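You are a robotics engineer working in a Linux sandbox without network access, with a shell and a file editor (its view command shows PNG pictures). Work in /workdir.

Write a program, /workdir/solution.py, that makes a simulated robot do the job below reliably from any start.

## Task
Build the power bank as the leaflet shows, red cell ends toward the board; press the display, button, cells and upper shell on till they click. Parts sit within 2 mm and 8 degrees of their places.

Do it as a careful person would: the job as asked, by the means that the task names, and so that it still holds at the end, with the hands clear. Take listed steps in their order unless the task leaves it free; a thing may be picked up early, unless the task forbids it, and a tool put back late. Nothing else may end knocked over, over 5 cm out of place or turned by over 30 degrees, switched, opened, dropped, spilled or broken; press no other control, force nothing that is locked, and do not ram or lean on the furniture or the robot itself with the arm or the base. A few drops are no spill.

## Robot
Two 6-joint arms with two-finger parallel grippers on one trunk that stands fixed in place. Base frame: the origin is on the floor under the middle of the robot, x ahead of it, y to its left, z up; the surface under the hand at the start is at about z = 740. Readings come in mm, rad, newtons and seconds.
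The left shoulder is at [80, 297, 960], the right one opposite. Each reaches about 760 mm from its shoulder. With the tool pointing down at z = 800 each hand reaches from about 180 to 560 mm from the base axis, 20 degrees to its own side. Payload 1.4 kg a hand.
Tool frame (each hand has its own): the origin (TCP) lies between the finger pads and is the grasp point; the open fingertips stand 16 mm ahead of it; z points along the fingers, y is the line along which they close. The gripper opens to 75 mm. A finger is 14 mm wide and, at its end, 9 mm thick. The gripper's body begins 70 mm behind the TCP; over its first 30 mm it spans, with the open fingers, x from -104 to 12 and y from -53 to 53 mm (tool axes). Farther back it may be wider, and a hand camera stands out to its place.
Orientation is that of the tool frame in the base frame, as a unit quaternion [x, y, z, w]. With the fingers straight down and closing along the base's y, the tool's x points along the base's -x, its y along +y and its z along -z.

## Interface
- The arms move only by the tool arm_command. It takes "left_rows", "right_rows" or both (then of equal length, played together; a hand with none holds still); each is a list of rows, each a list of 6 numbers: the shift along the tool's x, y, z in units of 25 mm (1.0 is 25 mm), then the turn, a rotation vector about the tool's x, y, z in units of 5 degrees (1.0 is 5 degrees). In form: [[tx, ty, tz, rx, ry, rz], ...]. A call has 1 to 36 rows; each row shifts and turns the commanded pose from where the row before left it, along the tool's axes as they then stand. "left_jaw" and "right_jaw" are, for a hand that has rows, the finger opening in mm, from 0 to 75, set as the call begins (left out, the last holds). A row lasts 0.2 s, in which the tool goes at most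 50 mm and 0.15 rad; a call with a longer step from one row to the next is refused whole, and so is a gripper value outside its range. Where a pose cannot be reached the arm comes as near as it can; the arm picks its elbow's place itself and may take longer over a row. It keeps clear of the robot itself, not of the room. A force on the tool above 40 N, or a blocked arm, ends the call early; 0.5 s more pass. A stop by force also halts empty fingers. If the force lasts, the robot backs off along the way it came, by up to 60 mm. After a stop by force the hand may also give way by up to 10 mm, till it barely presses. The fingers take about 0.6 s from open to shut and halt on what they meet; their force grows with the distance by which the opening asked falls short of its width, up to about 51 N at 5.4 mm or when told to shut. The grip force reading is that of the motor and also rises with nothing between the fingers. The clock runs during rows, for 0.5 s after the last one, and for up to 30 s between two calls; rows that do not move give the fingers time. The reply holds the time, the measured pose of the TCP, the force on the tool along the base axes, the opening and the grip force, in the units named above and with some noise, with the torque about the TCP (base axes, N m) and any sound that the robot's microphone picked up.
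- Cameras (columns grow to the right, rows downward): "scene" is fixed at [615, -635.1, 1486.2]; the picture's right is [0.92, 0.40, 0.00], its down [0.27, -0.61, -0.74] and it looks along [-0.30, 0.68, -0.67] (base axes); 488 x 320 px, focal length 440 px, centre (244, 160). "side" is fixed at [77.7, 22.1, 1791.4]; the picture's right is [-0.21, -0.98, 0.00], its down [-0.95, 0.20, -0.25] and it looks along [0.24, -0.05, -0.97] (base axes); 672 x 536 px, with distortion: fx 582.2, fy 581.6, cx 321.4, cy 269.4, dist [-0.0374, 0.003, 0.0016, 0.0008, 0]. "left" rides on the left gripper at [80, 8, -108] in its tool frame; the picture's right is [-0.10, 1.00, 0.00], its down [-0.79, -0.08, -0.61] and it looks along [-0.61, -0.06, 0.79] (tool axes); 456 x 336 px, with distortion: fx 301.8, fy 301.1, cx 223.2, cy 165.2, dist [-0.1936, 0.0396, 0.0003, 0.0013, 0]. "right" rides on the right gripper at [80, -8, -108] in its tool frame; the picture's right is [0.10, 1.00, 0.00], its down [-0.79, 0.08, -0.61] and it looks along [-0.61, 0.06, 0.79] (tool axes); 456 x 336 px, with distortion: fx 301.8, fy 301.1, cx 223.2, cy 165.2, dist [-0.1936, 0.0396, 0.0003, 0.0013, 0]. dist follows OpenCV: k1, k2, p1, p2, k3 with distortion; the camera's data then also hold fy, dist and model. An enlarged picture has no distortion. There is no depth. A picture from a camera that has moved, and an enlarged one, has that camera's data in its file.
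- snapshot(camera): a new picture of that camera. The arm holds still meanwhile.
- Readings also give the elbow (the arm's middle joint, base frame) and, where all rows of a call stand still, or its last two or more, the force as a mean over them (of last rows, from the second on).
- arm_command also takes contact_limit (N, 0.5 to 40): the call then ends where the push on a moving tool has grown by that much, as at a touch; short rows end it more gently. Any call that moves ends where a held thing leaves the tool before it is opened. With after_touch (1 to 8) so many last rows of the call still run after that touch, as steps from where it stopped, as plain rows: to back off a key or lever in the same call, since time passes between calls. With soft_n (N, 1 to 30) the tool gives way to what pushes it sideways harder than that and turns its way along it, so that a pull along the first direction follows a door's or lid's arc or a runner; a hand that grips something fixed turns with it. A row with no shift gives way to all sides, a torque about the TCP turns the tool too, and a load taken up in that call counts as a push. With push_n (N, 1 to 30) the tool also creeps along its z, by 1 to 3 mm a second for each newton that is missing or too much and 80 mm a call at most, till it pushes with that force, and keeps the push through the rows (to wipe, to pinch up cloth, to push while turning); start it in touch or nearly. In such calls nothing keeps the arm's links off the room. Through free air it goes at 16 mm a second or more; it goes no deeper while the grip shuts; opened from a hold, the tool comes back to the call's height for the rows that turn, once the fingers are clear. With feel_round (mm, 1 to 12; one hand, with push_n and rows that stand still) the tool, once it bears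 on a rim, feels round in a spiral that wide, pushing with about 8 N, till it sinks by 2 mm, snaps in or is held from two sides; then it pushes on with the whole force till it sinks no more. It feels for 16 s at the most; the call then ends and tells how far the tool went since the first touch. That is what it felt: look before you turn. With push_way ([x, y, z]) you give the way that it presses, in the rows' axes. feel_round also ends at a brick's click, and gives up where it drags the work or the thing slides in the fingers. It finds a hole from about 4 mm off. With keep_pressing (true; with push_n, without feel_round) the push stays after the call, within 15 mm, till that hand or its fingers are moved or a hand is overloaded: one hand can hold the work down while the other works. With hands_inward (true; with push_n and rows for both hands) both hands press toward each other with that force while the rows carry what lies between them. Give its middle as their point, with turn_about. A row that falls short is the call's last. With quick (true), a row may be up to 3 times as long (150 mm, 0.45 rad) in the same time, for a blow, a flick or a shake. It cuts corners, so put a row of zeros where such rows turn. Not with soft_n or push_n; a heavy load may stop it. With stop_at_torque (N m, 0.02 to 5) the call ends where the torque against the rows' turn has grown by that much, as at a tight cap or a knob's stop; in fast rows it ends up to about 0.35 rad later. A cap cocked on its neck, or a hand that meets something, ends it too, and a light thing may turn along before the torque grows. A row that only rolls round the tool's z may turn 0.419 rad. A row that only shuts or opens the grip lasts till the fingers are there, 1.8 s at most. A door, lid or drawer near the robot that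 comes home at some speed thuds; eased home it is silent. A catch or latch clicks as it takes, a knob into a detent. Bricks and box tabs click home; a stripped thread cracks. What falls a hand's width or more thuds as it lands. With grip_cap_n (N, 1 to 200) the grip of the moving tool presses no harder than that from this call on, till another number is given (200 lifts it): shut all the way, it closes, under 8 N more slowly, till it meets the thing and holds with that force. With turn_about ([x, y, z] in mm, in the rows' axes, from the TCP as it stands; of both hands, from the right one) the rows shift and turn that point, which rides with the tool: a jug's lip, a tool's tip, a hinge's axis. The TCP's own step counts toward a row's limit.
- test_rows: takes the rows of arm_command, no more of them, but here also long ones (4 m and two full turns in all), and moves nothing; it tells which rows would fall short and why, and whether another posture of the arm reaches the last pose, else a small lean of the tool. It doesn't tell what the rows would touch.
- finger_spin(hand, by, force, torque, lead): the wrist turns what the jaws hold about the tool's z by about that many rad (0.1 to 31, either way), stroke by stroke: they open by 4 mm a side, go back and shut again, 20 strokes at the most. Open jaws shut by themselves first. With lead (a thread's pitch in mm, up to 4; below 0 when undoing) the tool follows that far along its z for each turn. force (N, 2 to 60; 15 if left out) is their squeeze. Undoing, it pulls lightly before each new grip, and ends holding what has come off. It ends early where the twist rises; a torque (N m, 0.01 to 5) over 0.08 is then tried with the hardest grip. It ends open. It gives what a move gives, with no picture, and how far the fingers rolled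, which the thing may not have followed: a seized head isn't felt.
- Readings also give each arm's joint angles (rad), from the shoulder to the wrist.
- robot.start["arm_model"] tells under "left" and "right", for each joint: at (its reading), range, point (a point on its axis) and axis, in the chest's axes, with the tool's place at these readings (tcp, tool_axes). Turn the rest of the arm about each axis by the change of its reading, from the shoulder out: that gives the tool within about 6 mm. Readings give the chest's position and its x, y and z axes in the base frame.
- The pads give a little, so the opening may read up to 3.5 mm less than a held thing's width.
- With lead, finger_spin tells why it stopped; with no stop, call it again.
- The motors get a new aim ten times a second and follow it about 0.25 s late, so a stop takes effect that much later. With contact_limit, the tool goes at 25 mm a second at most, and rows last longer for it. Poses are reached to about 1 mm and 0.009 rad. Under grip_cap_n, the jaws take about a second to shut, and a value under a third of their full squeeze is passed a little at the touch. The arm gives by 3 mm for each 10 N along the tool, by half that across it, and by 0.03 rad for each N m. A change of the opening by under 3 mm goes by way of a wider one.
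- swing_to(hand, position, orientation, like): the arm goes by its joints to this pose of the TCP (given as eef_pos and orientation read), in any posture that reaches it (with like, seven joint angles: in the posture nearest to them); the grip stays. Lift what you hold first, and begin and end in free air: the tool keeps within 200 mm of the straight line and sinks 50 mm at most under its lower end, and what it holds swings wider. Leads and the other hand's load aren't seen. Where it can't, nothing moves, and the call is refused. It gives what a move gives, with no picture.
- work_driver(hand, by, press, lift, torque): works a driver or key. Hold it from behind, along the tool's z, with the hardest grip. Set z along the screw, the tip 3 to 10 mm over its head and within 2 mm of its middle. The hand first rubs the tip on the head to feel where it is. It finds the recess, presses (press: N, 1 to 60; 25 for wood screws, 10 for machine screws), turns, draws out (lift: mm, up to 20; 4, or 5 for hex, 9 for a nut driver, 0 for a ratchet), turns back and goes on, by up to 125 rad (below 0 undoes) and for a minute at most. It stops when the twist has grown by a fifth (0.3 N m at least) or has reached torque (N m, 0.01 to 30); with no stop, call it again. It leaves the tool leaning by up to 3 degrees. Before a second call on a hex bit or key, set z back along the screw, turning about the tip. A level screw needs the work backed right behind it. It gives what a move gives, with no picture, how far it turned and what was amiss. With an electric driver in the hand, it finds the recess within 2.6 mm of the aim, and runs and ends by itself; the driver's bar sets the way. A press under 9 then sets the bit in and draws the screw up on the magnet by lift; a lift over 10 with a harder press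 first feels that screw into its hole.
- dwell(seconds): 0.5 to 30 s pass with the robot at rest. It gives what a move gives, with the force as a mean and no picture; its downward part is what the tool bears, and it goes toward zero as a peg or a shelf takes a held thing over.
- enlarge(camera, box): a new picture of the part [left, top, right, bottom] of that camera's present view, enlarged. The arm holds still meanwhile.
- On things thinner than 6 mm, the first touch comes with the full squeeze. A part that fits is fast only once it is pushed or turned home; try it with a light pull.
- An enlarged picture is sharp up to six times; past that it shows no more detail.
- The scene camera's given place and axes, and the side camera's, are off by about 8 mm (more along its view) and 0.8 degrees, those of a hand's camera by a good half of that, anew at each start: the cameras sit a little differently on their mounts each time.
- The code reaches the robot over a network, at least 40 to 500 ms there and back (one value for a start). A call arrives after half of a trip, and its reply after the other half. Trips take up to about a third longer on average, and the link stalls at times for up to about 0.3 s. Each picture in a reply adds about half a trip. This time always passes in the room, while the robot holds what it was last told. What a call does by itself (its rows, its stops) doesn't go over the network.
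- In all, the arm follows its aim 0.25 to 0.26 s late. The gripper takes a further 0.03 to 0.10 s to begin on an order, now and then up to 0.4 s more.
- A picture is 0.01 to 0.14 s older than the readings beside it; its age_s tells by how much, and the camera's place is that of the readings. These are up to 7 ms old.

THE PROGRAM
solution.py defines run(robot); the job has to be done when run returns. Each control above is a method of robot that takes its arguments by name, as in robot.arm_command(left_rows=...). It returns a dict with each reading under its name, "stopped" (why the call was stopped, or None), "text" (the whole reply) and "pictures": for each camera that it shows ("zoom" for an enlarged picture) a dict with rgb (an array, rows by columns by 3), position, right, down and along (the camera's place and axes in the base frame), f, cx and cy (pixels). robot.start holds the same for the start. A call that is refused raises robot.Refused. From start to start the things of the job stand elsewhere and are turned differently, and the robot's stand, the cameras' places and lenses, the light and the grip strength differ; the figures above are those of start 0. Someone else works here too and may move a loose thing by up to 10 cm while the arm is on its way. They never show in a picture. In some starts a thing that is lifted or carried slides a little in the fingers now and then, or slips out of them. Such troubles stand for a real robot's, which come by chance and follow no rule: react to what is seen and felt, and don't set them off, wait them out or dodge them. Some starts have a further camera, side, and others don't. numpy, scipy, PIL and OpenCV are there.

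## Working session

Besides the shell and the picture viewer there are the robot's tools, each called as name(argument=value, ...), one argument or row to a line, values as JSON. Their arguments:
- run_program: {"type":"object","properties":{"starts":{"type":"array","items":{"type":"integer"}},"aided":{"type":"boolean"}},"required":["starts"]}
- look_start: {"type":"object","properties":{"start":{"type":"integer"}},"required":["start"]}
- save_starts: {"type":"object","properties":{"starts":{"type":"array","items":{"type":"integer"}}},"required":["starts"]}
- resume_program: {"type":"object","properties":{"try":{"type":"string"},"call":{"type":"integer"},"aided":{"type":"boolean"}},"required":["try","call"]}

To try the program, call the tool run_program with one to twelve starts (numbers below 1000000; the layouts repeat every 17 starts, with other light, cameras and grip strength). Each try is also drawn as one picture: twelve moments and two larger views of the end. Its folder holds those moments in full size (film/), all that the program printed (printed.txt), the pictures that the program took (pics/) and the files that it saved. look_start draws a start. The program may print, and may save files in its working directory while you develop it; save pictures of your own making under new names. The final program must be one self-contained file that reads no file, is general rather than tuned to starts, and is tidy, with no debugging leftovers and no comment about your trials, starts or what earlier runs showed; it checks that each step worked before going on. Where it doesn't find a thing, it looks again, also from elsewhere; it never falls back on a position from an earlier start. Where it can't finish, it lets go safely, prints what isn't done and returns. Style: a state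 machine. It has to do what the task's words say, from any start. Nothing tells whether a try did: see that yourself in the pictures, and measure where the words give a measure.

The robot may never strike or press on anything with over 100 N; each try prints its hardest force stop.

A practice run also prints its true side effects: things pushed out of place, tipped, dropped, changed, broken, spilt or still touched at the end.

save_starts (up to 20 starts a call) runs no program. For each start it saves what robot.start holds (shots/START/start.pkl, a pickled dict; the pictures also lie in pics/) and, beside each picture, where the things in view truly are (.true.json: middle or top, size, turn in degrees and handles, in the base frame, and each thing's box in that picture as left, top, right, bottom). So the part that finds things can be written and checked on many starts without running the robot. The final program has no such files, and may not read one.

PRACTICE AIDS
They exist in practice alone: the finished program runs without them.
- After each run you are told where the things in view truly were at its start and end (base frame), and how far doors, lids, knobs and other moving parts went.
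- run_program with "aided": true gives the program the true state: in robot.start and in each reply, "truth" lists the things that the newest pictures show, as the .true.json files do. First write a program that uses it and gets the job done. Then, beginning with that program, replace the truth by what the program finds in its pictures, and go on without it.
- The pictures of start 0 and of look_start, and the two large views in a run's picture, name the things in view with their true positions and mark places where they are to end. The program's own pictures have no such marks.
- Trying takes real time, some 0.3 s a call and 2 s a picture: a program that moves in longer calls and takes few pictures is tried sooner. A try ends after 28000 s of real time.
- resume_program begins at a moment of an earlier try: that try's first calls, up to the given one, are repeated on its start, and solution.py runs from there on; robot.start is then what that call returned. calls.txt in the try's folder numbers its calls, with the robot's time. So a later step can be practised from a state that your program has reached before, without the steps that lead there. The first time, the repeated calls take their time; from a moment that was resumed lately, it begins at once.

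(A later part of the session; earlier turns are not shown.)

```bash
cd /workdir; cat src/90_job.py
```

```text
# ---------------------------------------------------------------------------
# The job, as a state machine: each state is a method that returns the next one
# ---------------------------------------------------------------------------

GRIP_FORCE = 20.0
SEAT_TOLERANCE = 1.5
PARK, PARK_LEAN = (300, 295, 1160), 48 * DEG
# Rounds of poses from which the left hand looks over the bench: position, yaw and lean. The right hand mirrors them.
SURVEYS = ((((220, 110, 980), 40, 8), ((260, 170, 1000), 0, -6), ((390, 170, 1000), 0, 0), ((465, 150, 1000), 0, 16)),
           (((240, 290, 980), -25, 6), ((220, 100, 970), 45, 8), ((310, 130, 980), 45, 10), ((470, 160, 990), 15, 18)),
           (((200, 230, 940), 0, -8), ((260, 20, 970), -40, 14), ((380, 190, 970), 45, 14), ((390, 190, 960), 25, 12)),
           (((290, 40, 970), -25, -8), ((270, 280, 970), 15, -8), ((410, 270, 980), 10, 6), ((430, 30, 980), -20, 8)))
# Where a part does not go in, it is tried so many mm off along the tool's x and y.
NUDGES = ((0, 0), (0, 0), (1, 0), (-1, 0), (0, 0.8), (0, -0.8), (2, 0), (-2, 0))


def parked(arm):
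    return hand_pose(np.multiply(PARK, (1, arm.sign, 1)), 0, PARK_LEAN)


class NoWay(Blocked):
    """A move was not begun, as the arm could not have followed it."""


class Dropped(Exception):
    """The part has left the fingers."""


class Job:
    def __init__(self, robot):
        self.robot, self.world, self.room = robot, World(robot), Room()
        self.finder, self.planner = Finder(self.world), Planner(self.world, self.room)
        self.shell, self.seated = self.world.shell, self.world.seated
        self.busy = None        # the arm that is out over the bench
        self.move = None
        self.tries = Counter()
        self.trouble = None

    def run(self):
        state = self.start
        while state is not None:
            try:
                state = state()
            except (Blocked, Dropped, self.robot.Refused) as trouble:
                print(f"Interrupted: {trouble}")
                stops, state = self.count("stop"), self.recover
                if stops >= 12:
                    self.trouble = "the arms are stopped again and again"
                if stops >= 18:
                    break
        if self.trouble:
            left = ", ".join(kind.name for kind, _ in STEPS[len(self.seated):])
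            print(f"Not done, as {self.trouble}. Still to be fitted: {left or 'nothing'}.")
        else:
            print("The power bank is built.")

    # -- Helpers --------------------------------------------------------------

    def count(self, what):
        """Counts a try of something in the present step; gives the number of tries before it."""
        self.tries[len(self.seated), what] += 1
        return self.tries[len(self.seated), what] - 1

    def stop(self, reason):
        self.trouble = reason
        return self.finish

    def holding(self):
        return self.move is not None and self.move.thing.carrier is self.move.arm

    def slipped(self):
        return self.holding() and self.move.arm.width < (2 if self.move.grasp.rough else self.move.width - 2.5)

    def missing(self):
        """The kinds to be sought: at the beginning all that lack a part, later those that the step cannot do without."""
        if not self.seated and self.tries[0, "survey"] <= 2:
            return [thing.kind for thing in self.world.things if not thing.known]
        return [kind for kind in (LOWER, STEPS[len(self.seated)][0]) if not any(t.known for t in self.world.loose(kind))]

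    def unconfirmed(self):
        kinds = {LOWER, UPPER} & {LOWER, STEPS[len(self.seated)][0]}
        return [thing for thing in self.world.riders(None) if thing.kind in kinds and not thing.confirmed]

    def seat(self, height=0.0):
        return self.shell.pose() @ shift(z=height) @ STEPS[len(self.seated)][1]

    def hand_for(self, T):
        """The pose of the hand that holds its part at T."""
        return T @ inv(self.move.thing.node.value)

    def grip_pose(self, lift=0.0):
        """The hand's pose for the planned grasp, or so far over it."""
        thing, grasp = self.move.thing, self.move.grasp
        return shift(z=lift) @ workable((thing.pose() @ grasp.G)[None], grasp.width, thing.points()[:, 2].min())[0][0]

    def park(self):
        if self.busy is not None:
            self.travel(self.busy, parked(self.busy))
        self.busy = None

    def travel(self, arm, goal, width=None, depth=None):
        """Brings a hand to a goal, from which it may have to go so far down, and opens it."""
        if self.busy is not arm:
            self.park()
        self.busy, arm.trim = arm, arm.trim / 2
        ways = ([arm.aim(T) for T in route] for route in self.planner.routes(arm, goal))
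        way = next((way for way in ways if arm.can_follow(way, depth)), None)
        if way is None:
            self.planner.failures.append((arm, goal))
            raise NoWay(f"the {arm.side} arm finds no way")
        arm.send(way + way[-1:], **({} if width is None else {arm.side + "_jaw": float(min(width, OPEN))}))

    def look_from(self, arm, view):
        self.travel(arm, view, None if self.world.riders(arm) else OPEN)
        picture = arm.picture()
        if not arm.knows_fingers and not self.world.riders(arm):
            self.world.find_fingers(arm, picture)
            tips = apply(arm.pose(), box(0, (0, 6), both(42), (-14, 16))[1])
            arm.knows_fingers = self.world.find_fingers(arm, arm.picture(tips, 3))
        self.room.add(arm, picture)
        self.finder.spot(arm, picture)

    def align(self, wanted, look, points, tolerance):
        """Settles the hand on the pose wanted() till, after look(), these points of the hand are near enough."""
        arm = self.move.arm
        for attempt in range(12):
            arm.settle(wanted())
            if not look():
                return False
            error = np.linalg.norm((apply(arm.pose(), points) - apply(wanted(), points))[:, :2], axis=1).max()
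            note("align", attempt, error, twist(inv(wanted()) @ arm.pose()))
            arm.retrim(1.0 if error > 3 else max(1 / (1 + 0.7 * attempt), 0.35))
            if error < tolerance * (1 + attempt / 6):
                return True
        return False

    def release_height(self):
        """How far over its seat the part has to be let go, for the fingertips to clear what is in the shell."""
        across = self.move.arm.width / 2 + np.arange(1, FINGER_THICKNESS + 1.5)
        tips = [FINGERTIP + (x, y, 0) for x in np.linspace(*both(FINGER_WIDTH / 2), 15) for y in (*across, *-across)]
        tips = apply(inv(self.shell.pose()) @ self.hand_for(self.seat()), tips)
        sky = tips[0] + 1e5 * Z
        sunk = (1 - self.world.whole_shape(self.shell).cast(sky, tips - sky)[0].min()) * 1e5
        return max(self.move.thing.kind.release, sunk)

    def see_load(self, picture=None):
        """Feels and looks whether the part is still held as it was; tells whether it can go into the shell so."""
        thing, arm, grasp = self.move.thing, self.move.arm, self.move.grasp
        if self.slipped():
            raise Dropped(f"the {thing.kind.name} slipped out")
        seen = picture is not None and self.world.measure(arm, thing, picture, 6)
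        if not (seen or self.world.see(arm, thing) or self.world.see(arm, thing, 16)):
            return False
        slid = apply(inv(thing.node.value), FINGERTIP) - apply(grasp.G, FINGERTIP)
        note("in hand", slid, rotvec(thing.node.value @ grasp.G) / DEG, self.release_height() if self.move.direct else "")
        return (self.move.direct and np.abs(slid).max() < 6 and slid[2] < 2.5
                and np.linalg.norm(rotvec(thing.node.value @ grasp.G)) < 0.3 and self.release_height() < thing.kind.entry - 2.5)

    def see_load_and_seat(self):
        thing, arm = self.move.thing, self.move.arm
        around = apply(self.seat(), box(0, both(32), both(32), (0, 10))[1])
        picture = arm.picture(np.vstack([around, thing.points()]), 6)
        return self.see_load(picture) and self.world.measure(arm, self.shell, picture, 4)

    def let_go(self, play):
        thing, arm = self.move.thing, self.move.arm
        arm.jaws(arm.width + 1 + 2 * play)
        thing.hand_to(None)
        thing.loosen(2, 0.1, 1)
        self.rise()

    def rise(self):
        """Lifts the empty fingers straight out and clear of all things, then opens them to clear the view."""
        arm = self.move.arm
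        arm.lift_to(arm.pose()[2, 3] + max(self.planner.clearance().lift(arm.pose(), OPEN), 16))
        arm.jaws(OPEN)

    def shun(self):
        """Makes the next plans avoid the pose in which the hand is."""
        self.planner.failures.append((self.busy, self.busy.pose()))
        return self.choose

    # -- States ---------------------------------------------------------------

    def start(self):
        for arm in self.world.arms:
            self.busy = arm
            arm.swing(parked(arm))
        self.busy = None
        return self.survey

    def survey(self):
        """Looks over the whole bench; later, where there are leads and elsewhere, till what is missing has been found."""
        first, number = not self.room.drawn, self.count("survey")
        if number > 2 * len(SURVEYS):
            return self.stop(f"the {self.missing()[0].name} was not found")
        views = [] if first else [self.planner.view_of(place) for place in self.finder.best_leads(self.missing())]
        views += [(arm, hand_pose(np.multiply(position, (1, arm.sign, 1)), yaw * arm.sign * DEG, lean * DEG))
                  for arm in sorted(self.world.arms, key=lambda arm: arm is not self.busy)
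                  for position, yaw, lean in SURVEYS[number % len(SURVEYS)]]
        for arm, view in views:
            if first or self.missing() and self.planner.clearance().cost(arm, view[None], OPEN)[0] < HOPELESS / 2:
                with contextlib.suppress(NoWay):
                    self.look_from(arm, view)
        self.room.draw([thing for thing in self.world.riders(None) if not self.seated and number < 3])
        return self.choose

    def study(self):
        """Makes sure which way a shell lies, from where all of it shows."""
        thing = self.unconfirmed()[0]
        arm, view = self.planner.view_of(thing.middle())
        self.travel(arm, view, None if self.world.riders(arm) else OPEN)
        self.finder.confirm(arm, thing)
        return self.choose if thing.confirmed else self.shun

    def choose(self):
        steps = STEPS[len(self.seated):]
        if not steps:
            return self.finish
        if self.missing() or not self.room.drawn:
            return self.survey
        if self.unconfirmed() and self.count("study") < 6:
            return self.study
        if self.holding():
            return self.carry
        kind = steps[0][0]
        if self.count("plan") > 20:
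            return self.stop(f"the {kind.name} did not go in")
        things = [thing for thing in self.world.loose(kind) if thing.known]
        inside = [thing for thing in things if (np.abs(apply(inv(self.shell.pose()), thing.middle())) < (98, 30, 60)).all()]
        self.move = self.planner.plan(inside or things, steps)
        awkward = self.planner.shell_costs(self.shell.pose()[None], steps)[0]
        if awkward > AWKWARD and not inside and self.count("shift") < 4:
            better = self.planner.plan([self.shell], steps)
            if better.cost < min(4 * awkward, HOPELESS / 2):
                self.move = better
        thing = self.move.thing
        note("MOVE", thing.kind.name, self.move.arm.side, "r" if self.move.grasp.rough else thing.kind.grasps.index(self.move.grasp), self.move.direct, self.move.cost)
        if self.move.cost > HOPELESS:
            return self.stop(f"the {kind.name} is out of reach")
        alike = inv(thing.pose()) @ self.move.origin
        self.world.belief.assign(thing.node, lambda: thing.node.value @ alike)
        return self.approach

    def approach(self):
        thing, arm, planned = self.move.thing, self.move.arm, self.grip_pose()
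        width = self.move.grasp.width + 36
        self.move.hover = self.planner.clearance().lift(planned, width)
        self.travel(arm, self.grip_pose(self.move.hover + 33), width, self.move.hover + 33)
        if not self.finder.confirm(arm, thing):
            return self.shun if self.count("doubt") else self.choose
        return self.grip if distance(planned, self.grip_pose()) < 10 else self.choose

    def grip(self):
        thing, arm, grasp = self.move.thing, self.move.arm, self.move.grasp
        if not self.align(lambda: self.grip_pose(self.move.hover), lambda: self.world.see(arm, thing), [FINGERTIP], 1.4):
            return self.shun
        arm.jaws(grasp.width + self.planner.clearance(thing).play(self.grip_pose(), grasp.width))
        left = arm.lower_to(self.grip_pose()[2, 3])
        note("at grip", twist(inv(self.grip_pose()) @ arm.pose()))
        if left < 3:
            arm.jaws(0, GRIP_FORCE)
        note("width", arm.width)
        if not (2 if grasp.rough else grasp.width - 3.5) < arm.width < grasp.width + 1.5:
            arm.jaws(max(grasp.width, arm.width) + 9)
            thing.loosen(3, 0.15, 0.5)
            self.rise()
            return self.shun
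        self.move.width = arm.width
        thing.grip(arm, grasp)
        arm.lift_to(arm.pose()[2, 3] + max(self.move.hover, 20))
        return self.carry

    def carry(self):
        """Brings the part over its seat, if it can go in as it is held."""
        thing, arm = self.move.thing, self.move.arm
        if not (self.see_load() and self.count("carry") < 12
                and self.planner.can_seat(arm, self.hand_for(self.seat()), self.move.grasp.width)):
            return self.set_aside
        self.travel(arm, self.hand_for(self.seat(thing.kind.entry + 35)) @ shift(y=40 * (thing.kind is UPPER)), depth=thing.kind.entry + 35)
        if not self.world.see(arm, self.shell, 10):
            self.finder.lose(arm, self.shell)
            return self.choose
        return self.insert

    def set_aside(self):
        """Sets the part down on bare bench, to take it anew."""
        thing, arm = self.move.thing, self.move.arm
        self.room.draw([])
        place = self.planner.place_for(self.move, STEPS[len(self.seated):])

        def down(height=0.0):
            T = workable(self.hand_for(place)[None], self.move.grasp.width, BENCH_TOP)[0][0]
            points = np.vstack([apply(thing.node.value, thing.kind.shape.points), TIP_CORNERS])
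            return shift(z=BENCH_TOP + height - apply(T, points)[:, 2].min()) @ T

        self.travel(arm, down(40), depth=40)
        self.see_load()
        arm.settle(down(14))
        arm.retrim()
        arm.lower_to(down(-1)[2, 3])
        self.let_go(6)
        if self.trouble:
            return self.finish
        thing.rest(Ground())
        if self.finder.confirm(arm, thing):
            note("set aside", twist(inv(place) @ thing.pose()))
        return self.choose

    def insert(self):
        thing, arm, kind = self.move.thing, self.move.arm, self.move.thing.kind
        nudge = shift(*NUDGES[self.tries[len(self.seated), "miss"] % len(NUDGES)])
        corners = apply(thing.node.value, kind.shape.corners)

        def over(aside=0.0):
            return self.hand_for(self.seat(kind.entry + HOVER)) @ nudge @ shift(y=aside)

        if kind is UPPER:
            # It hides the lower shell, so the hand lines up beside it and goes the rest of the way by its readings.
            aligned = (self.align(lambda: over(32), self.see_load_and_seat, corners, 2.5)
                       and self.align(over, self.see_load, corners, 1.0))
        else:
            aligned = self.align(over, self.see_load_and_seat, corners, 0.7)
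        if not aligned:
            return self.carry
        arm.clicked, release = False, self.release_height()
        left = arm.lower_to(self.hand_for(self.seat(release))[2, 3])
        note("down", left, twist(inv(self.seat()) @ thing.pose()), arm.push, arm.clicked)
        if kind.click and not kind.release:
            arm.press(min(kind.click, 15), self.hand_for(self.seat(-3))[2, 3])
            note("pressed", twist(inv(self.seat()) @ thing.pose()), arm.clicked)
        if not arm.clicked and apply(inv(self.seat(release)), thing.pose()[:3, 3])[2] > 2.5:
            arm.move_down(-kind.entry - HOVER, 4)
            if self.count("miss") % 5 < 4:
                return self.insert
            self.shun()
            return self.set_aside
        self.let_go(kind.play)
        return self.inspect

    def inspect(self):
        thing, arm, kind = self.move.thing, self.move.arm, self.move.thing.kind
        seat = STEPS[len(self.seated)][1]
        error = self.world.seat_error(arm, thing, seat)
        note("INSPECT", kind.name, error, twist(inv(seat) @ thing.node.value), arm.clicked)
        if arm.clicked if kind.click else error < SEAT_TOLERANCE:
            thing.put(seat, self.shell, np.zeros(6))
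            self.seated[len(self.seated)] = thing
            return self.choose
        if error < 6 and self.count("press") % 3 < 2:
            return self.press
        thing.hand_to(None)
        if error == math.inf:
            self.finder.lose(arm, thing)
        return self.choose

    def press(self):
        """Presses on the part with the fingertips."""
        thing, arm, kind = self.move.thing, self.move.arm, self.move.thing.kind
        top = np.array([*apply(self.move.grasp.G, FINGERTIP)[:2], kind.shape.high[2]])
        axes = self.move.grasp.G[:3, :3]
        T = self.seat() @ pose(top, axes) @ shift(*-FINGERTIP) @ shift(x=-5 * (axes[2, 2] > -0.99))
        proud = max(apply(thing.pose(), top)[2] - apply(self.seat(), top)[2], 0)
        arm.jaws(6 if kind in (CELL, UPPER) else 1)
        self.align(lambda: shift(z=proud + HOVER) @ T, lambda: True, [FINGERTIP], 1.0)
        arm.lower_to(T[2, 3] + 1)
        arm.press(kind.click or 7, T[2, 3] - 4)
        note("fingertips", twist(inv(T) @ arm.pose()), arm.clicked)
        self.rise()
        return self.inspect

    def recover(self):
        arm, dropped = self.busy, self.slipped()
        if dropped:
            self.move.thing.hand_to(None)
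        if arm is not None:
            if not dropped:
                self.shun()
            arm.back_off()
        if dropped:
            arm.jaws(OPEN)
            self.finder.lose(arm, self.move.thing)
        elif self.holding():
            self.move.direct = False
        return self.finish if self.trouble else self.choose

    def finish(self):
        if self.holding():
            if self.count("finish") < 3:
                return self.set_aside
            self.move.arm.lower_to(self.move.arm.pose()[2, 3] - self.move.thing.points()[:, 2].min() + BENCH_TOP)
            self.let_go(6)
        self.park()


def run(robot):
    Job(robot).run()
```

```bash
cd /workdir; cat src/50_arm.py src/70_room.py
```

```text
# ---------------------------------------------------------------------------
# The arms. Joints: azimuth, shoulder, elbow, wrist pitch, wrist tilt, roll
# ---------------------------------------------------------------------------

SHOULDER = np.array([60.0, 300.0, 960.0])
SHOULDER_OUT, UPPER_ARM, FOREARM, FOREARM_BEND, WRIST_LINK = 20.0, 264.0, 252.2, 0.2402, 74.0
WRIST_IN_TOOL = np.array([-44.05, 0.0, -166.3])
JOINT_LOW = np.array([-2.4, -1.45, 0.55, -1.45, -1.4, -1.95])
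JOINT_HIGH = np.array([2.4, 1.95, 2.95, 1.45, 1.4, 1.95])
JOINT_DRAG = np.array([0, 0.013, 0.010, 0.010, 0, 0])
DITHER = np.array([0.02, 0, 0, 0, 0.035, 0.04])
PLAY = np.array([1.2, 1.2, 1.2, 0.005, 0.005, 0.005])
MOST_TRIM = np.array([10, 10, 14, 0.05, 0.05, 0.05])
SETTLE_DROP = 25.0
CLEAR_HEIGHT = 870.0
OPEN = 75.0


def hand_pose(position, yaw=0.0, lean=0.0):
    """Fingers down and the camera toward the robot; a lean above zero points the fingers away from the camera."""
    return pose(position) @ turn(Z, yaw) @ turn(Y, math.pi - lean)


def tool_at(joints, sign):
    azimuth, shoulder, elbow, wrist, tilt, roll = joints.tolist()
    fore, pitch = shoulder + elbow - FOREARM_BEND, shoulder + elbow + wrist
    out = SHOULDER_OUT + UPPER_ARM * math.sin(shoulder) + FOREARM * math.sin(fore) + WRIST_LINK * math.sin(pitch)
    up = UPPER_ARM * math.cos(shoulder) + FOREARM * math.cos(fore) + WRIST_LINK * math.cos(pitch)
    axes = rot((0, 0, azimuth)) @ rot((0, pitch, 0)) @ rot((tilt, 0, 0)) @ rot((0, 0, roll))
    centre = SHOULDER * (1, sign, 1) + (out * math.cos(azimuth), out * math.sin(azimuth), up)
    return pose(centre - axes @ WRIST_IN_TOOL, axes)


def joints_for(T, sign):
    """The joints that bring the tool to a pose, or as near as the stretched arm comes; for one pose or many."""
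    x, z = T[..., :3, 0], T[..., :3, 2]
    centre = T[..., :3, 3] + T[..., :3, :3] @ WRIST_IN_TOOL - SHOULDER * (1, sign, 1)
    azimuth = np.arctan2(centre[..., 1], centre[..., 0])
    c, s = np.cos(azimuth), np.sin(azimuth)
    pitch = np.arctan2(z[..., 0] * c + z[..., 1] * s, z[..., 2]) % (2 * math.pi)
    tilt = np.arcsin(np.clip(z[..., 0] * s - z[..., 1] * c, -1, 1))
    out = np.hypot(centre[..., 0], centre[..., 1]) - SHOULDER_OUT - WRIST_LINK * np.sin(pitch)
    up = centre[..., 2] - WRIST_LINK * np.cos(pitch)
    bend = np.arccos(np.clip((out ** 2 + up ** 2 - UPPER_ARM ** 2 - FOREARM ** 2) / (2 * UPPER_ARM * FOREARM), -1, 1))
    shoulder = np.arctan2(out, up) - np.arctan2(FOREARM * np.sin(bend), UPPER_ARM + FOREARM * np.cos(bend))
    elbow = bend + FOREARM_BEND
    unrolled = np.stack([np.cos(pitch) * c, np.cos(pitch) * s, -np.sin(pitch)], -1)
    roll = np.arctan2((np.cross(unrolled, x) * z).sum(-1), (unrolled * x).sum(-1))
    return np.stack([azimuth, shoulder, elbow, pitch - shoulder - elbow, tilt, roll], -1)


def camera_mount(sign):
    position = np.array([80.0, 8.0 * sign, -108.0])
    along = unit(-4 * Z - position)
    right = unit(np.cross(along, Z))
    return pose(position, np.c_[right, np.cross(along, right), along])


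def between(A, B, step=30.0, angle=0.12):
    """Poses on the straight way from A to B, B included."""
    way, swing = B[:3, 3] - A[:3, 3], rotvec(inv(A) @ B)
    count = max(1, math.ceil(max(np.linalg.norm(way) / step, np.linalg.norm(swing) / angle)))
    return [pose(A[:3, 3] + way * k / count, A[:3, :3] @ rot(swing * k / count)) for k in range(1, count + 1)]


class Blocked(Exception):
    """A move was stopped on its way."""


class Arm:
    """One arm with its hand camera. Its methods take true poses; `command` is what the robot has been told."""

    def __init__(self, robot, belief, side):
        self.robot, self.belief, self.side = robot, belief, side
        self.sign = 1 if side == "left" else -1
        self.lens = robot.start["pictures"][side]
        self.size = np.array(np.shape(self.lens["rgb"])[1::-1])
        self.offsets = belief.add(np.zeros(6), [0.025, 0.025, 0.025, 0.04, 0.04, 0.045])
        self.sag = belief.add(np.zeros(4), [0.02, 0.02, 0.02, 0.03])
        self.play = belief.add(np.eye(4), PLAY)
        self.mount = belief.add(camera_mount(self.sign), [3.5, 3.5, 5, 0.005, 0.005, 0.005])
        self.balance = self.joints = None
        self.trim = np.zeros(6)
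        self.clicked = self.knows_fingers = False
        self.take(robot.start)
        self.command = tool_at(self.joints, self.sign)

    def take(self, reply):
        """Takes in a reply's readings. The farther the arm has gone, the less holds of what was known of its play."""
        a = reply[self.side + "_joint angles"]
        joints = np.array([-self.sign * a[0], a[1], a[3], a[4], self.sign * (math.pi / 2 - a[5]), -self.sign * a[6]])
        if self.joints is not None:
            keep = math.exp(-np.linalg.norm((joints - self.joints) * (4, 4, 3, 2, 2, 1)))
            self.play.value = untwist(keep * twist(self.play.value))
            self.belief.loosen(self.play, PLAY * math.sqrt(1.08 - keep ** 2), keep)
        self.joints, self.width, self.push = joints, reply[self.side + "_width"], reply[self.side + "_force"][2]
        self.listen(reply)

    def listen(self, reply):
        heard = " ".join(line for line in reply["text"].splitlines() if line.startswith("heard"))
        self.clicked |= "snap" in heard or "click" in heard

    def bend(self, joints):
        """By how much the true joints differ from their readings."""
        _, shoulder, elbow, wrist, tilt, _ = joints.tolist()
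        hand = 0.5 * math.sin(shoulder + elbow + wrist)
        fore = hand + 0.85 * math.sin(shoulder + elbow - FOREARM_BEND) - 0.7
        levers = np.array([fore + 0.9 * math.sin(shoulder) - 0.5, fore, hand, 0.3 * math.sin(tilt)])
        return self.offsets.value + np.r_[0, self.sag.value * levers, 0]

    def pose(self):
        return tool_at(self.joints + self.bend(self.joints), self.sign) @ self.play.value

    def eye(self):
        return self.pose() @ self.mount.value

    def reading_for(self, T, sinking=0):
        """The read pose for a true one, with what friction takes while the tool sinks (1), rises (-1) or rests (0)."""
        joints = joints_for(T, self.sign)
        drag = JOINT_DRAG * np.tanh((joints_for(shift(z=-1) @ T, self.sign) - joints) / 4e-4)
        return tool_at(joints - self.bend(joints) + sinking * drag, self.sign)

    def aim(self, T, sinking=0, lead=None):
        """The command for a true pose."""
        lead = self.trim if lead is None else lead
        command = shift(*lead[:3]) @ self.reading_for(T, sinking) @ pose(rotation=rot(lead[3:]))
        return tool_at(np.clip(joints_for(command, self.sign), JOINT_LOW - 0.04, JOINT_HIGH + 0.04), self.sign)

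    def lead(self):
        """How far the command lies ahead of the tool: a shift along the base's axes and a turn about the tool's."""
        read = self.reading_for(self.pose())
        return np.r_[self.command[:3, 3] - read[:3, 3], rotvec(inv(read) @ self.command)]

    def retrim(self, gain=1.0):
        """After settling, learns how far the command has to lie from where the tool is to be."""
        self.trim = np.clip(self.trim + gain * (self.lead() - self.trim), -MOST_TRIM, MOST_TRIM)

    def rows(self, commands):
        steps = [twist(inv(A) @ B) for A, B in zip([self.command, *commands], commands)]
        return {self.side + "_rows": (steps / np.repeat([25, 5 * DEG], 3)).tolist()}

    def can_follow(self, commands, depth=None):
        """Asks whether these commands are in reach and, with a depth, the swaying there and the way so far down."""
        some = commands[::-1 - len(commands) // 30][::-1]
        for T in () if depth is None else (some[-1], shift(z=-depth) @ some[-1]):
            some += [tool_at(joints_for(T, self.sign) + sway * DITHER, self.sign) for sway in (-1, 1)]
        return "every row is in reach" in self.robot.test_rows(**self.rows(some))["text"]

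    def send(self, commands, **options):
        steps = []
        for T in commands:
            steps += between(steps[-1] if steps else self.command, T, 40, 0.145)
        for first in range(0, len(steps), 36):
            some = steps[first:first + 36]
            reply = self.robot.arm_command(**self.rows(some), **options)
            self.command = some[-1]
            self.take(reply)
            if reply["stopped"] or "out of reach" in reply["text"]:
                raise Blocked(f"the {self.side} arm was stopped: {reply['stopped'] or 'out of reach'}")

    def swing(self, T):
        """Goes to a pose in free air by the joints; the command is then known exactly again."""
        command = self.aim(T)
        self.take(self.robot.swing_to(hand=self.side, position=command[:3, 3].tolist(),
                                      orientation=Rotation.from_matrix(command[:3, :3]).as_quat().tolist()))
        self.command = command

    def back_off(self):
        """After a stop, at which the robot has changed its command: gets clear and finds the command again."""
        outward = unit((self.pose()[:3, 3] - SHOULDER * (1, self.sign, 1)) * (1, 1, 0))
        rise = np.clip(CLEAR_HEIGHT - self.pose()[2, 3], 0, 60)
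        for way in (rise * Z, 30 * (X + Z), 30 * (outward + Z), 30 * (Z - outward), 40 * X):
            self.command = tool_at(self.joints, self.sign)
            with contextlib.suppress(Blocked):
                self.send([shift(*way * share) @ self.command for share in (0.1, 0.3, 0.6, 1, 1)])
            with contextlib.suppress(self.robot.Refused):
                return self.swing(self.pose())

    def settle(self, T):
        """Comes down onto a pose, swaying less and less, so that friction leaves the arm alike each time.

        Like all fine moves, it ends with the strain taken off the joints, which would else creep on.
        """
        rests = 1 - np.arange(25) / 24
        sinking = [joints_for(self.aim(shift(z=SETTLE_DROP * rest) @ T, 1), self.sign) for rest in rests]
        sways = [tool_at(joints + DITHER * rests[k] * (-1) ** (k // 2), self.sign) for k, joints in enumerate(sinking)]
        self.send(sways + 2 * sways[-1:] + [self.aim(T)])

    def move_down(self, depth, step=2.5):
        """Goes on straight down from a settled pose, or, for a depth below zero, straight up."""
        here, lead = self.pose(), self.lead()
        goal = shift(z=-depth) @ here
        path = [self.aim(T, math.copysign(1, depth), lead) for T in [here] + between(here, goal, step)]
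        self.send(path + 2 * path[-1:] + [self.aim(goal, 0, lead)])

    def lower_to(self, height):
        """Goes down till the tool is at this height or something holds it back; gives the mm that are left."""
        top, sent = self.pose()[2, 3], 0.0
        while (left := self.pose()[2, 3] - height) > 0.8 and sent - (top - height - left) < 8:
            step = left - 2 if left > 6 else max(left, 1.5)
            self.move_down(step)
            sent += step
        return left

    def lift_to(self, height):
        """Goes straight up till the tool is at least at this height."""
        for _ in range(3):
            if (left := height - self.pose()[2, 3]) > 0:
                self.move_down(-left - 6, 4)

    def press(self, force, lowest):
        """Pushes down till a click is heard, the force is reached or the tool has sunk too far; then eases off."""
        lead = self.lead()
        command = self.aim(self.pose(), 1, lead)
        for depth in np.arange(3, 3 * force, 3):
            if self.clicked or self.push > force or self.pose()[2, 3] < lowest:
                break
            self.send([shift(z=-depth) @ command] * 2)
        self.send(between(self.command, self.aim(self.pose(), 0, lead), 8))

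    def jaws(self, width, force=200):
        self.send([self.command], **{self.side + "_jaw": float(np.clip(width, 0, OPEN))}, grip_cap_n=force)

    def pixels(self, points):
        """Where points lie in the camera's own, distorted view, in shares of its width and height."""
        local = apply(inv(self.eye()), points)
        flat = np.clip(local[:, :2] / np.maximum(local[:, 2:], 20), -1, 1)
        square = (flat ** 2).sum(1, keepdims=True)
        k1, k2 = self.lens.get("dist", np.zeros(2))[:2]
        return ((self.lens["cx"], self.lens["cy"]) + self.lens["f"] * flat * (1 + k1 * square + k2 * square ** 2)) / self.size

    def picture(self, points=None, margin=0.0):
        """A new picture, enlarged so far that it just shows these points and so many mm about them."""
        middle, share = np.full(2, 0.5), 1.0
        if points is not None:
            pad = margin * self.lens["f"] / max(np.median(apply(inv(self.eye()), points)[:, 2]), 20) / self.size
            low, high = np.clip(self.pixels(points).min(0) - pad, 0, 1), np.clip(self.pixels(points).max(0) + pad, 0, 1)
            share = max((high - low).max(), 0.2)
            middle = np.clip((low + high) / 2, share / 2, 1 - share / 2)
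        frame = np.rint(np.r_[(middle - share / 2) * self.size, (middle + share / 2) * self.size]).astype(int)
        reply = self.robot.enlarge(camera=self.side, box=frame.tolist())
        self.listen(reply)
        data = reply["pictures"]["zoom"]
        if self.balance is None:
            self.balance = bench_tone(data["rgb"])
        return Picture(data, USUAL_BENCH_TONE if self.balance is None else self.balance, self.eye())


# ---------------------------------------------------------------------------
# The room about the hands: a map of heights
# ---------------------------------------------------------------------------

GRID = 2.0
HOVER = 7.0     # how far the hand keeps over what it is not to touch
MAP_X, MAP_Y = np.arange(0, 900, GRID), np.arange(-640, 640, GRID)
MAP_CELLS = np.stack(np.meshgrid(MAP_X, MAP_Y, indexing="ij"), -1)
EASY_ELBOW = 1.15     # an arm that is stretched farther is hard to steer
BEAM_FRONT, BEAM_TOP, TRUNK_FRONT, COLUMN_RADIUS, COLUMN_TOP = 175.0, 870.0, 70.0, 90.0, 1050.0


def cells_of(points):
    rows = np.clip(((points[..., 0] - MAP_X[0]) / GRID + 0.5).astype(np.int32), 0, len(MAP_X) - 1)
    return rows, np.clip(((points[..., 1] - MAP_Y[0]) / GRID + 0.5).astype(np.int32), 0, len(MAP_Y) - 1)


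def disc(radius):
    return cv2.getStructuringElement(cv2.MORPH_ELLIPSE, (2 * round(radius / GRID) + 1,) * 2)


def largest_outline(mask):
    """The convex outline of the largest patch in a mask."""
    outlines = cv2.findContours(mask, cv2.RETR_EXTERNAL, cv2.CHAIN_APPROX_SIMPLE)[0]
    return cv2.convexHull(max(outlines, key=cv2.contourArea, default=np.zeros((1, 1, 2), np.int32)))


def finger_points(width):
    """Points on both fingers' faces, close together at the tips."""
    points = []
    for z in (16, 12, 8, 3, -5, -24, -52):
        back = np.interp(z, (-52, HEEL[2], 3, 13), (-66, HEEL[0], -16, -FINGER_WIDTH / 2))
        thick = np.interp(z, (-66, -14), (31, FINGER_THICKNESS))
        for x in np.linspace(back, FINGER_WIDTH / 2, 4 if z > 0 else 8):
            points += [(x, sign * (width / 2 + y), z) for sign in (1, -1) for y in (0, thick)]
    return np.array(points)


BODY_POINTS = np.array([(x, y, z) for z in (-70, -100, -170) for x in np.linspace(-104, 12, 6)
                        for y in np.linspace(-53, 53, 5) if z == -70 or x in (-104, 12) or abs(y) == 53])
OPEN_TIPS = FINGERTIP + box(0, both(FINGER_WIDTH / 2), both(25), (0,))[1]
CAMERA_POINTS = np.vstack([apply(camera_mount(sign), box(0, both(13), both(13), (-24, 1))[1]) for sign in (1, -1)])


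class Room:
    """Where the hand cameras have seen bare bench or mat. All else behind it or beyond its far edges counts as tall."""

    def __init__(self):
        self.views, self.drawn = [], False
        self.bench, self.beneath = np.zeros((2, *MAP_CELLS.shape[:2]), bool)
        self.ground = np.full(MAP_CELLS.shape[:2], BENCH_TOP, np.float32)
        self.inside = np.full(MAP_CELLS.shape[:2], -100, np.float32)

    def add(self, arm, picture):
        """Keeps a picture, with the readings from which its camera's pose follows."""
        label = np.select([picture.covered(hand_shapes(arm), 9), picture.suits(BENCH) > 0.1, picture.suits(MAT) > 0.1], [0, 1, 2])
        self.views.append((arm, arm.joints, picture, np.uint8(label)))

    def draw(self, things):
        """Draws the map anew. What lies under these things counts as bench."""
        self.beneath |= Clearance(self, things).wide > BENCH_TOP + MAT_THICKNESS
        cells = np.dstack([MAP_CELLS, np.full(MAP_CELLS.shape[:2], BENCH_TOP)])
        seen = np.zeros((3, *MAP_CELLS.shape[:2]), bool)
        for arm, joints, picture, label in self.views:
            picture.eye = tool_at(joints + arm.bend(joints), arm.sign) @ arm.mount.value
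            found = cv2.remap(label, np.float32(picture.project(cells)), None, cv2.INTER_NEAREST)
            seen |= found == np.arange(3)[:, None, None]
        bench, mat = (cv2.morphologyEx(np.uint8(mask), cv2.MORPH_OPEN, disc(8)) for mask in seen[1:])
        mat = cv2.fillConvexPoly(np.zeros_like(mat), largest_outline(cv2.morphologyEx(mat, cv2.MORPH_CLOSE, disc(16))), 1)
        free = cv2.morphologyEx(bench | mat, cv2.MORPH_CLOSE, disc(44))
        under = self.beneath & cv2.fillConvexPoly(np.zeros_like(free), largest_outline(free), 1)
        bench, free = bench | under, free | under
        behind = free[cells_of(MAP_CELLS * np.linspace(0.3, 1, 40)[:, None, None, None])].any(0)
        corners = MAP_CELLS[tuple(cv2.approxPolyDP(largest_outline(free), 3, True)[:, 0].T[::-1])]
        for a, b in zip(corners, np.roll(corners, 1, 0)):
            outward = np.array([b[1] - a[1], a[0] - b[0]])
            outward *= np.sign(outward @ (a - corners.mean(0)))
            if np.linalg.norm(outward) > 80 and outward @ a > 0:
                behind |= MAP_CELLS @ outward > a @ outward
        tall = cv2.morphologyEx(np.uint8(behind & (free == 0)), cv2.MORPH_OPEN, disc(16))
        self.inside = GRID * (cv2.distanceTransform(tall, cv2.DIST_L2, 5) - cv2.distanceTransform(1 - tall, cv2.DIST_L2, 5))
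        self.drawn = True
        self.bench = (cv2.erode(bench, disc(8)) > 0) & (cv2.dilate(mat, disc(8)) == 0) & (cv2.erode(free, disc(24)) > 0)
        self.ground = np.float32(BENCH_TOP + MAT_THICKNESS * cv2.erode(mat, disc(6)))


class Clearance:
    """Rates hand poses against the room and some things in it."""

    def __init__(self, room, things):
        self.room = room
        tops, solids = np.zeros_like(room.ground), []
        for thing in things:
            T = thing.pose()
            solids += [apply(T, points) for _, points in thing.kind.solids]
        for points in sorted(solids, key=lambda points: points[:, 2].max()):
            cv2.fillConvexPoly(tops, cv2.convexHull(np.stack(cells_of(points)[::-1], -1)), points[:, 2].max())
        self.tops, self.near = tops, cv2.dilate(tops, disc(2))
        self.wide = np.maximum(cv2.dilate(tops, disc(12)) + HOVER, room.ground)

    def reach_cost(self, arm, poses):
        """Low where the arm has room to move about these poses, endless where it cannot take them."""
        joints = joints_for(poses, arm.sign)
        readings = joints - arm.offsets.value
        spare = np.minimum(readings - JOINT_LOW, JOINT_HIGH - readings).min(-1)
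        possible = (spare > 0) & (joints[..., 2] > JOINT_LOW[2]) & (poses[..., 1, 3] * arm.sign > -140)
        stretch = np.clip((EASY_ELBOW - readings[..., 2]) / 0.16, 0, None)
        return np.where(possible, np.clip(1 - spare / 0.2, 0, 1) ** 2 + stretch ** 2, np.inf)

    def body_cost(self, poses, load=OPEN_TIPS):
        """The cost of how near the gripper's body, its camera and a load come to the bench, the robot and tall things.

        Tall things may lean back, as a card that stands there does, so a high point may reach over them at a price.
        """
        points = np.vstack([CAMERA_POINTS, BODY_POINTS, load]) @ poses[:, :3, :3].transpose(0, 2, 1) + poses[:, None, :3, 3]
        where, height = cells_of(points), points[..., 2] - BENCH_TOP
        inside = self.room.inside[where]
        low = (points[..., 2] - self.wide[where])[:, :points.shape[1] - len(load)].min(1)
        fouls = np.maximum((inside - 0.33 * height + 8).max(1), 1 - low)
        x, y, z = np.moveaxis(points, -1, 0)
        column = np.maximum(COLUMN_RADIUS - np.hypot(x - SHOULDER[0], np.abs(y) - SHOULDER[1]), TRUNK_FRONT - x)
        robot = np.maximum(np.minimum(BEAM_FRONT - x, BEAM_TOP - z), np.minimum(column, COLUMN_TOP - z)).max(1)
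        fouls = np.maximum(fouls, robot)
        return (np.where(fouls > 0, 50 + fouls, 0) + np.clip(inside.max(1) + 25, 0, None) / 15
                + np.clip(3 - low / 4, 0, 3) + np.clip(4 + robot / 5, 0, 4))

    def finger_cost(self, poses, width):
        """The cost of how near the fingers come to other things while they open from this width."""
        cost = 0.0
        for play, tops, price in ((5, self.tops, 8.0), (9, self.tops, 3.0), (9, self.near, 3.0), (16, self.near, 0.5)):
            points = finger_points(min(width + play, OPEN)) @ poses[:, :3, :3].transpose(0, 2, 1) + poses[:, None, :3, 3]
            cost = cost + price * (points[..., 2] < tops[cells_of(points)] + 2).sum(1) ** 0.25
        return cost

    def play(self, T, width):
        """How much wider than a part the fingers can be on their way down to it."""
        for play in (18, 13, 9):
            points = apply(T, np.vstack([finger_points(width + more) for more in (6, play + 2)]))
            if (points[:, 2] > self.near[cells_of(points)] + 2).all():
                return play
        return 6

    def lift(self, T, width):
        """How far a hand has to rise from a pose to hover over all things, with its fingers at any opening up to this."""
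        points = apply(T, np.vstack([finger_points(opening) for opening in np.linspace(0, min(width, OPEN), 4)]))
        return float((self.wide[cells_of(points)] - points[:, 2]).max())

    def cost(self, arm, poses, width):
        cost = self.reach_cost(arm, poses) + 2 * (1 + poses[:, 2, 2])
        cost += self.reach_cost(arm, shift(z=20) @ poses) + np.minimum(self.reach_cost(arm, shift(z=50) @ poses), 3)
        some = np.flatnonzero(np.isfinite(cost))
        for part in np.array_split(some, 1 + len(some) // 2000):
            cost[part] += self.body_cost(poses[part]) + self.finger_cost(poses[part], width)
        return cost
```

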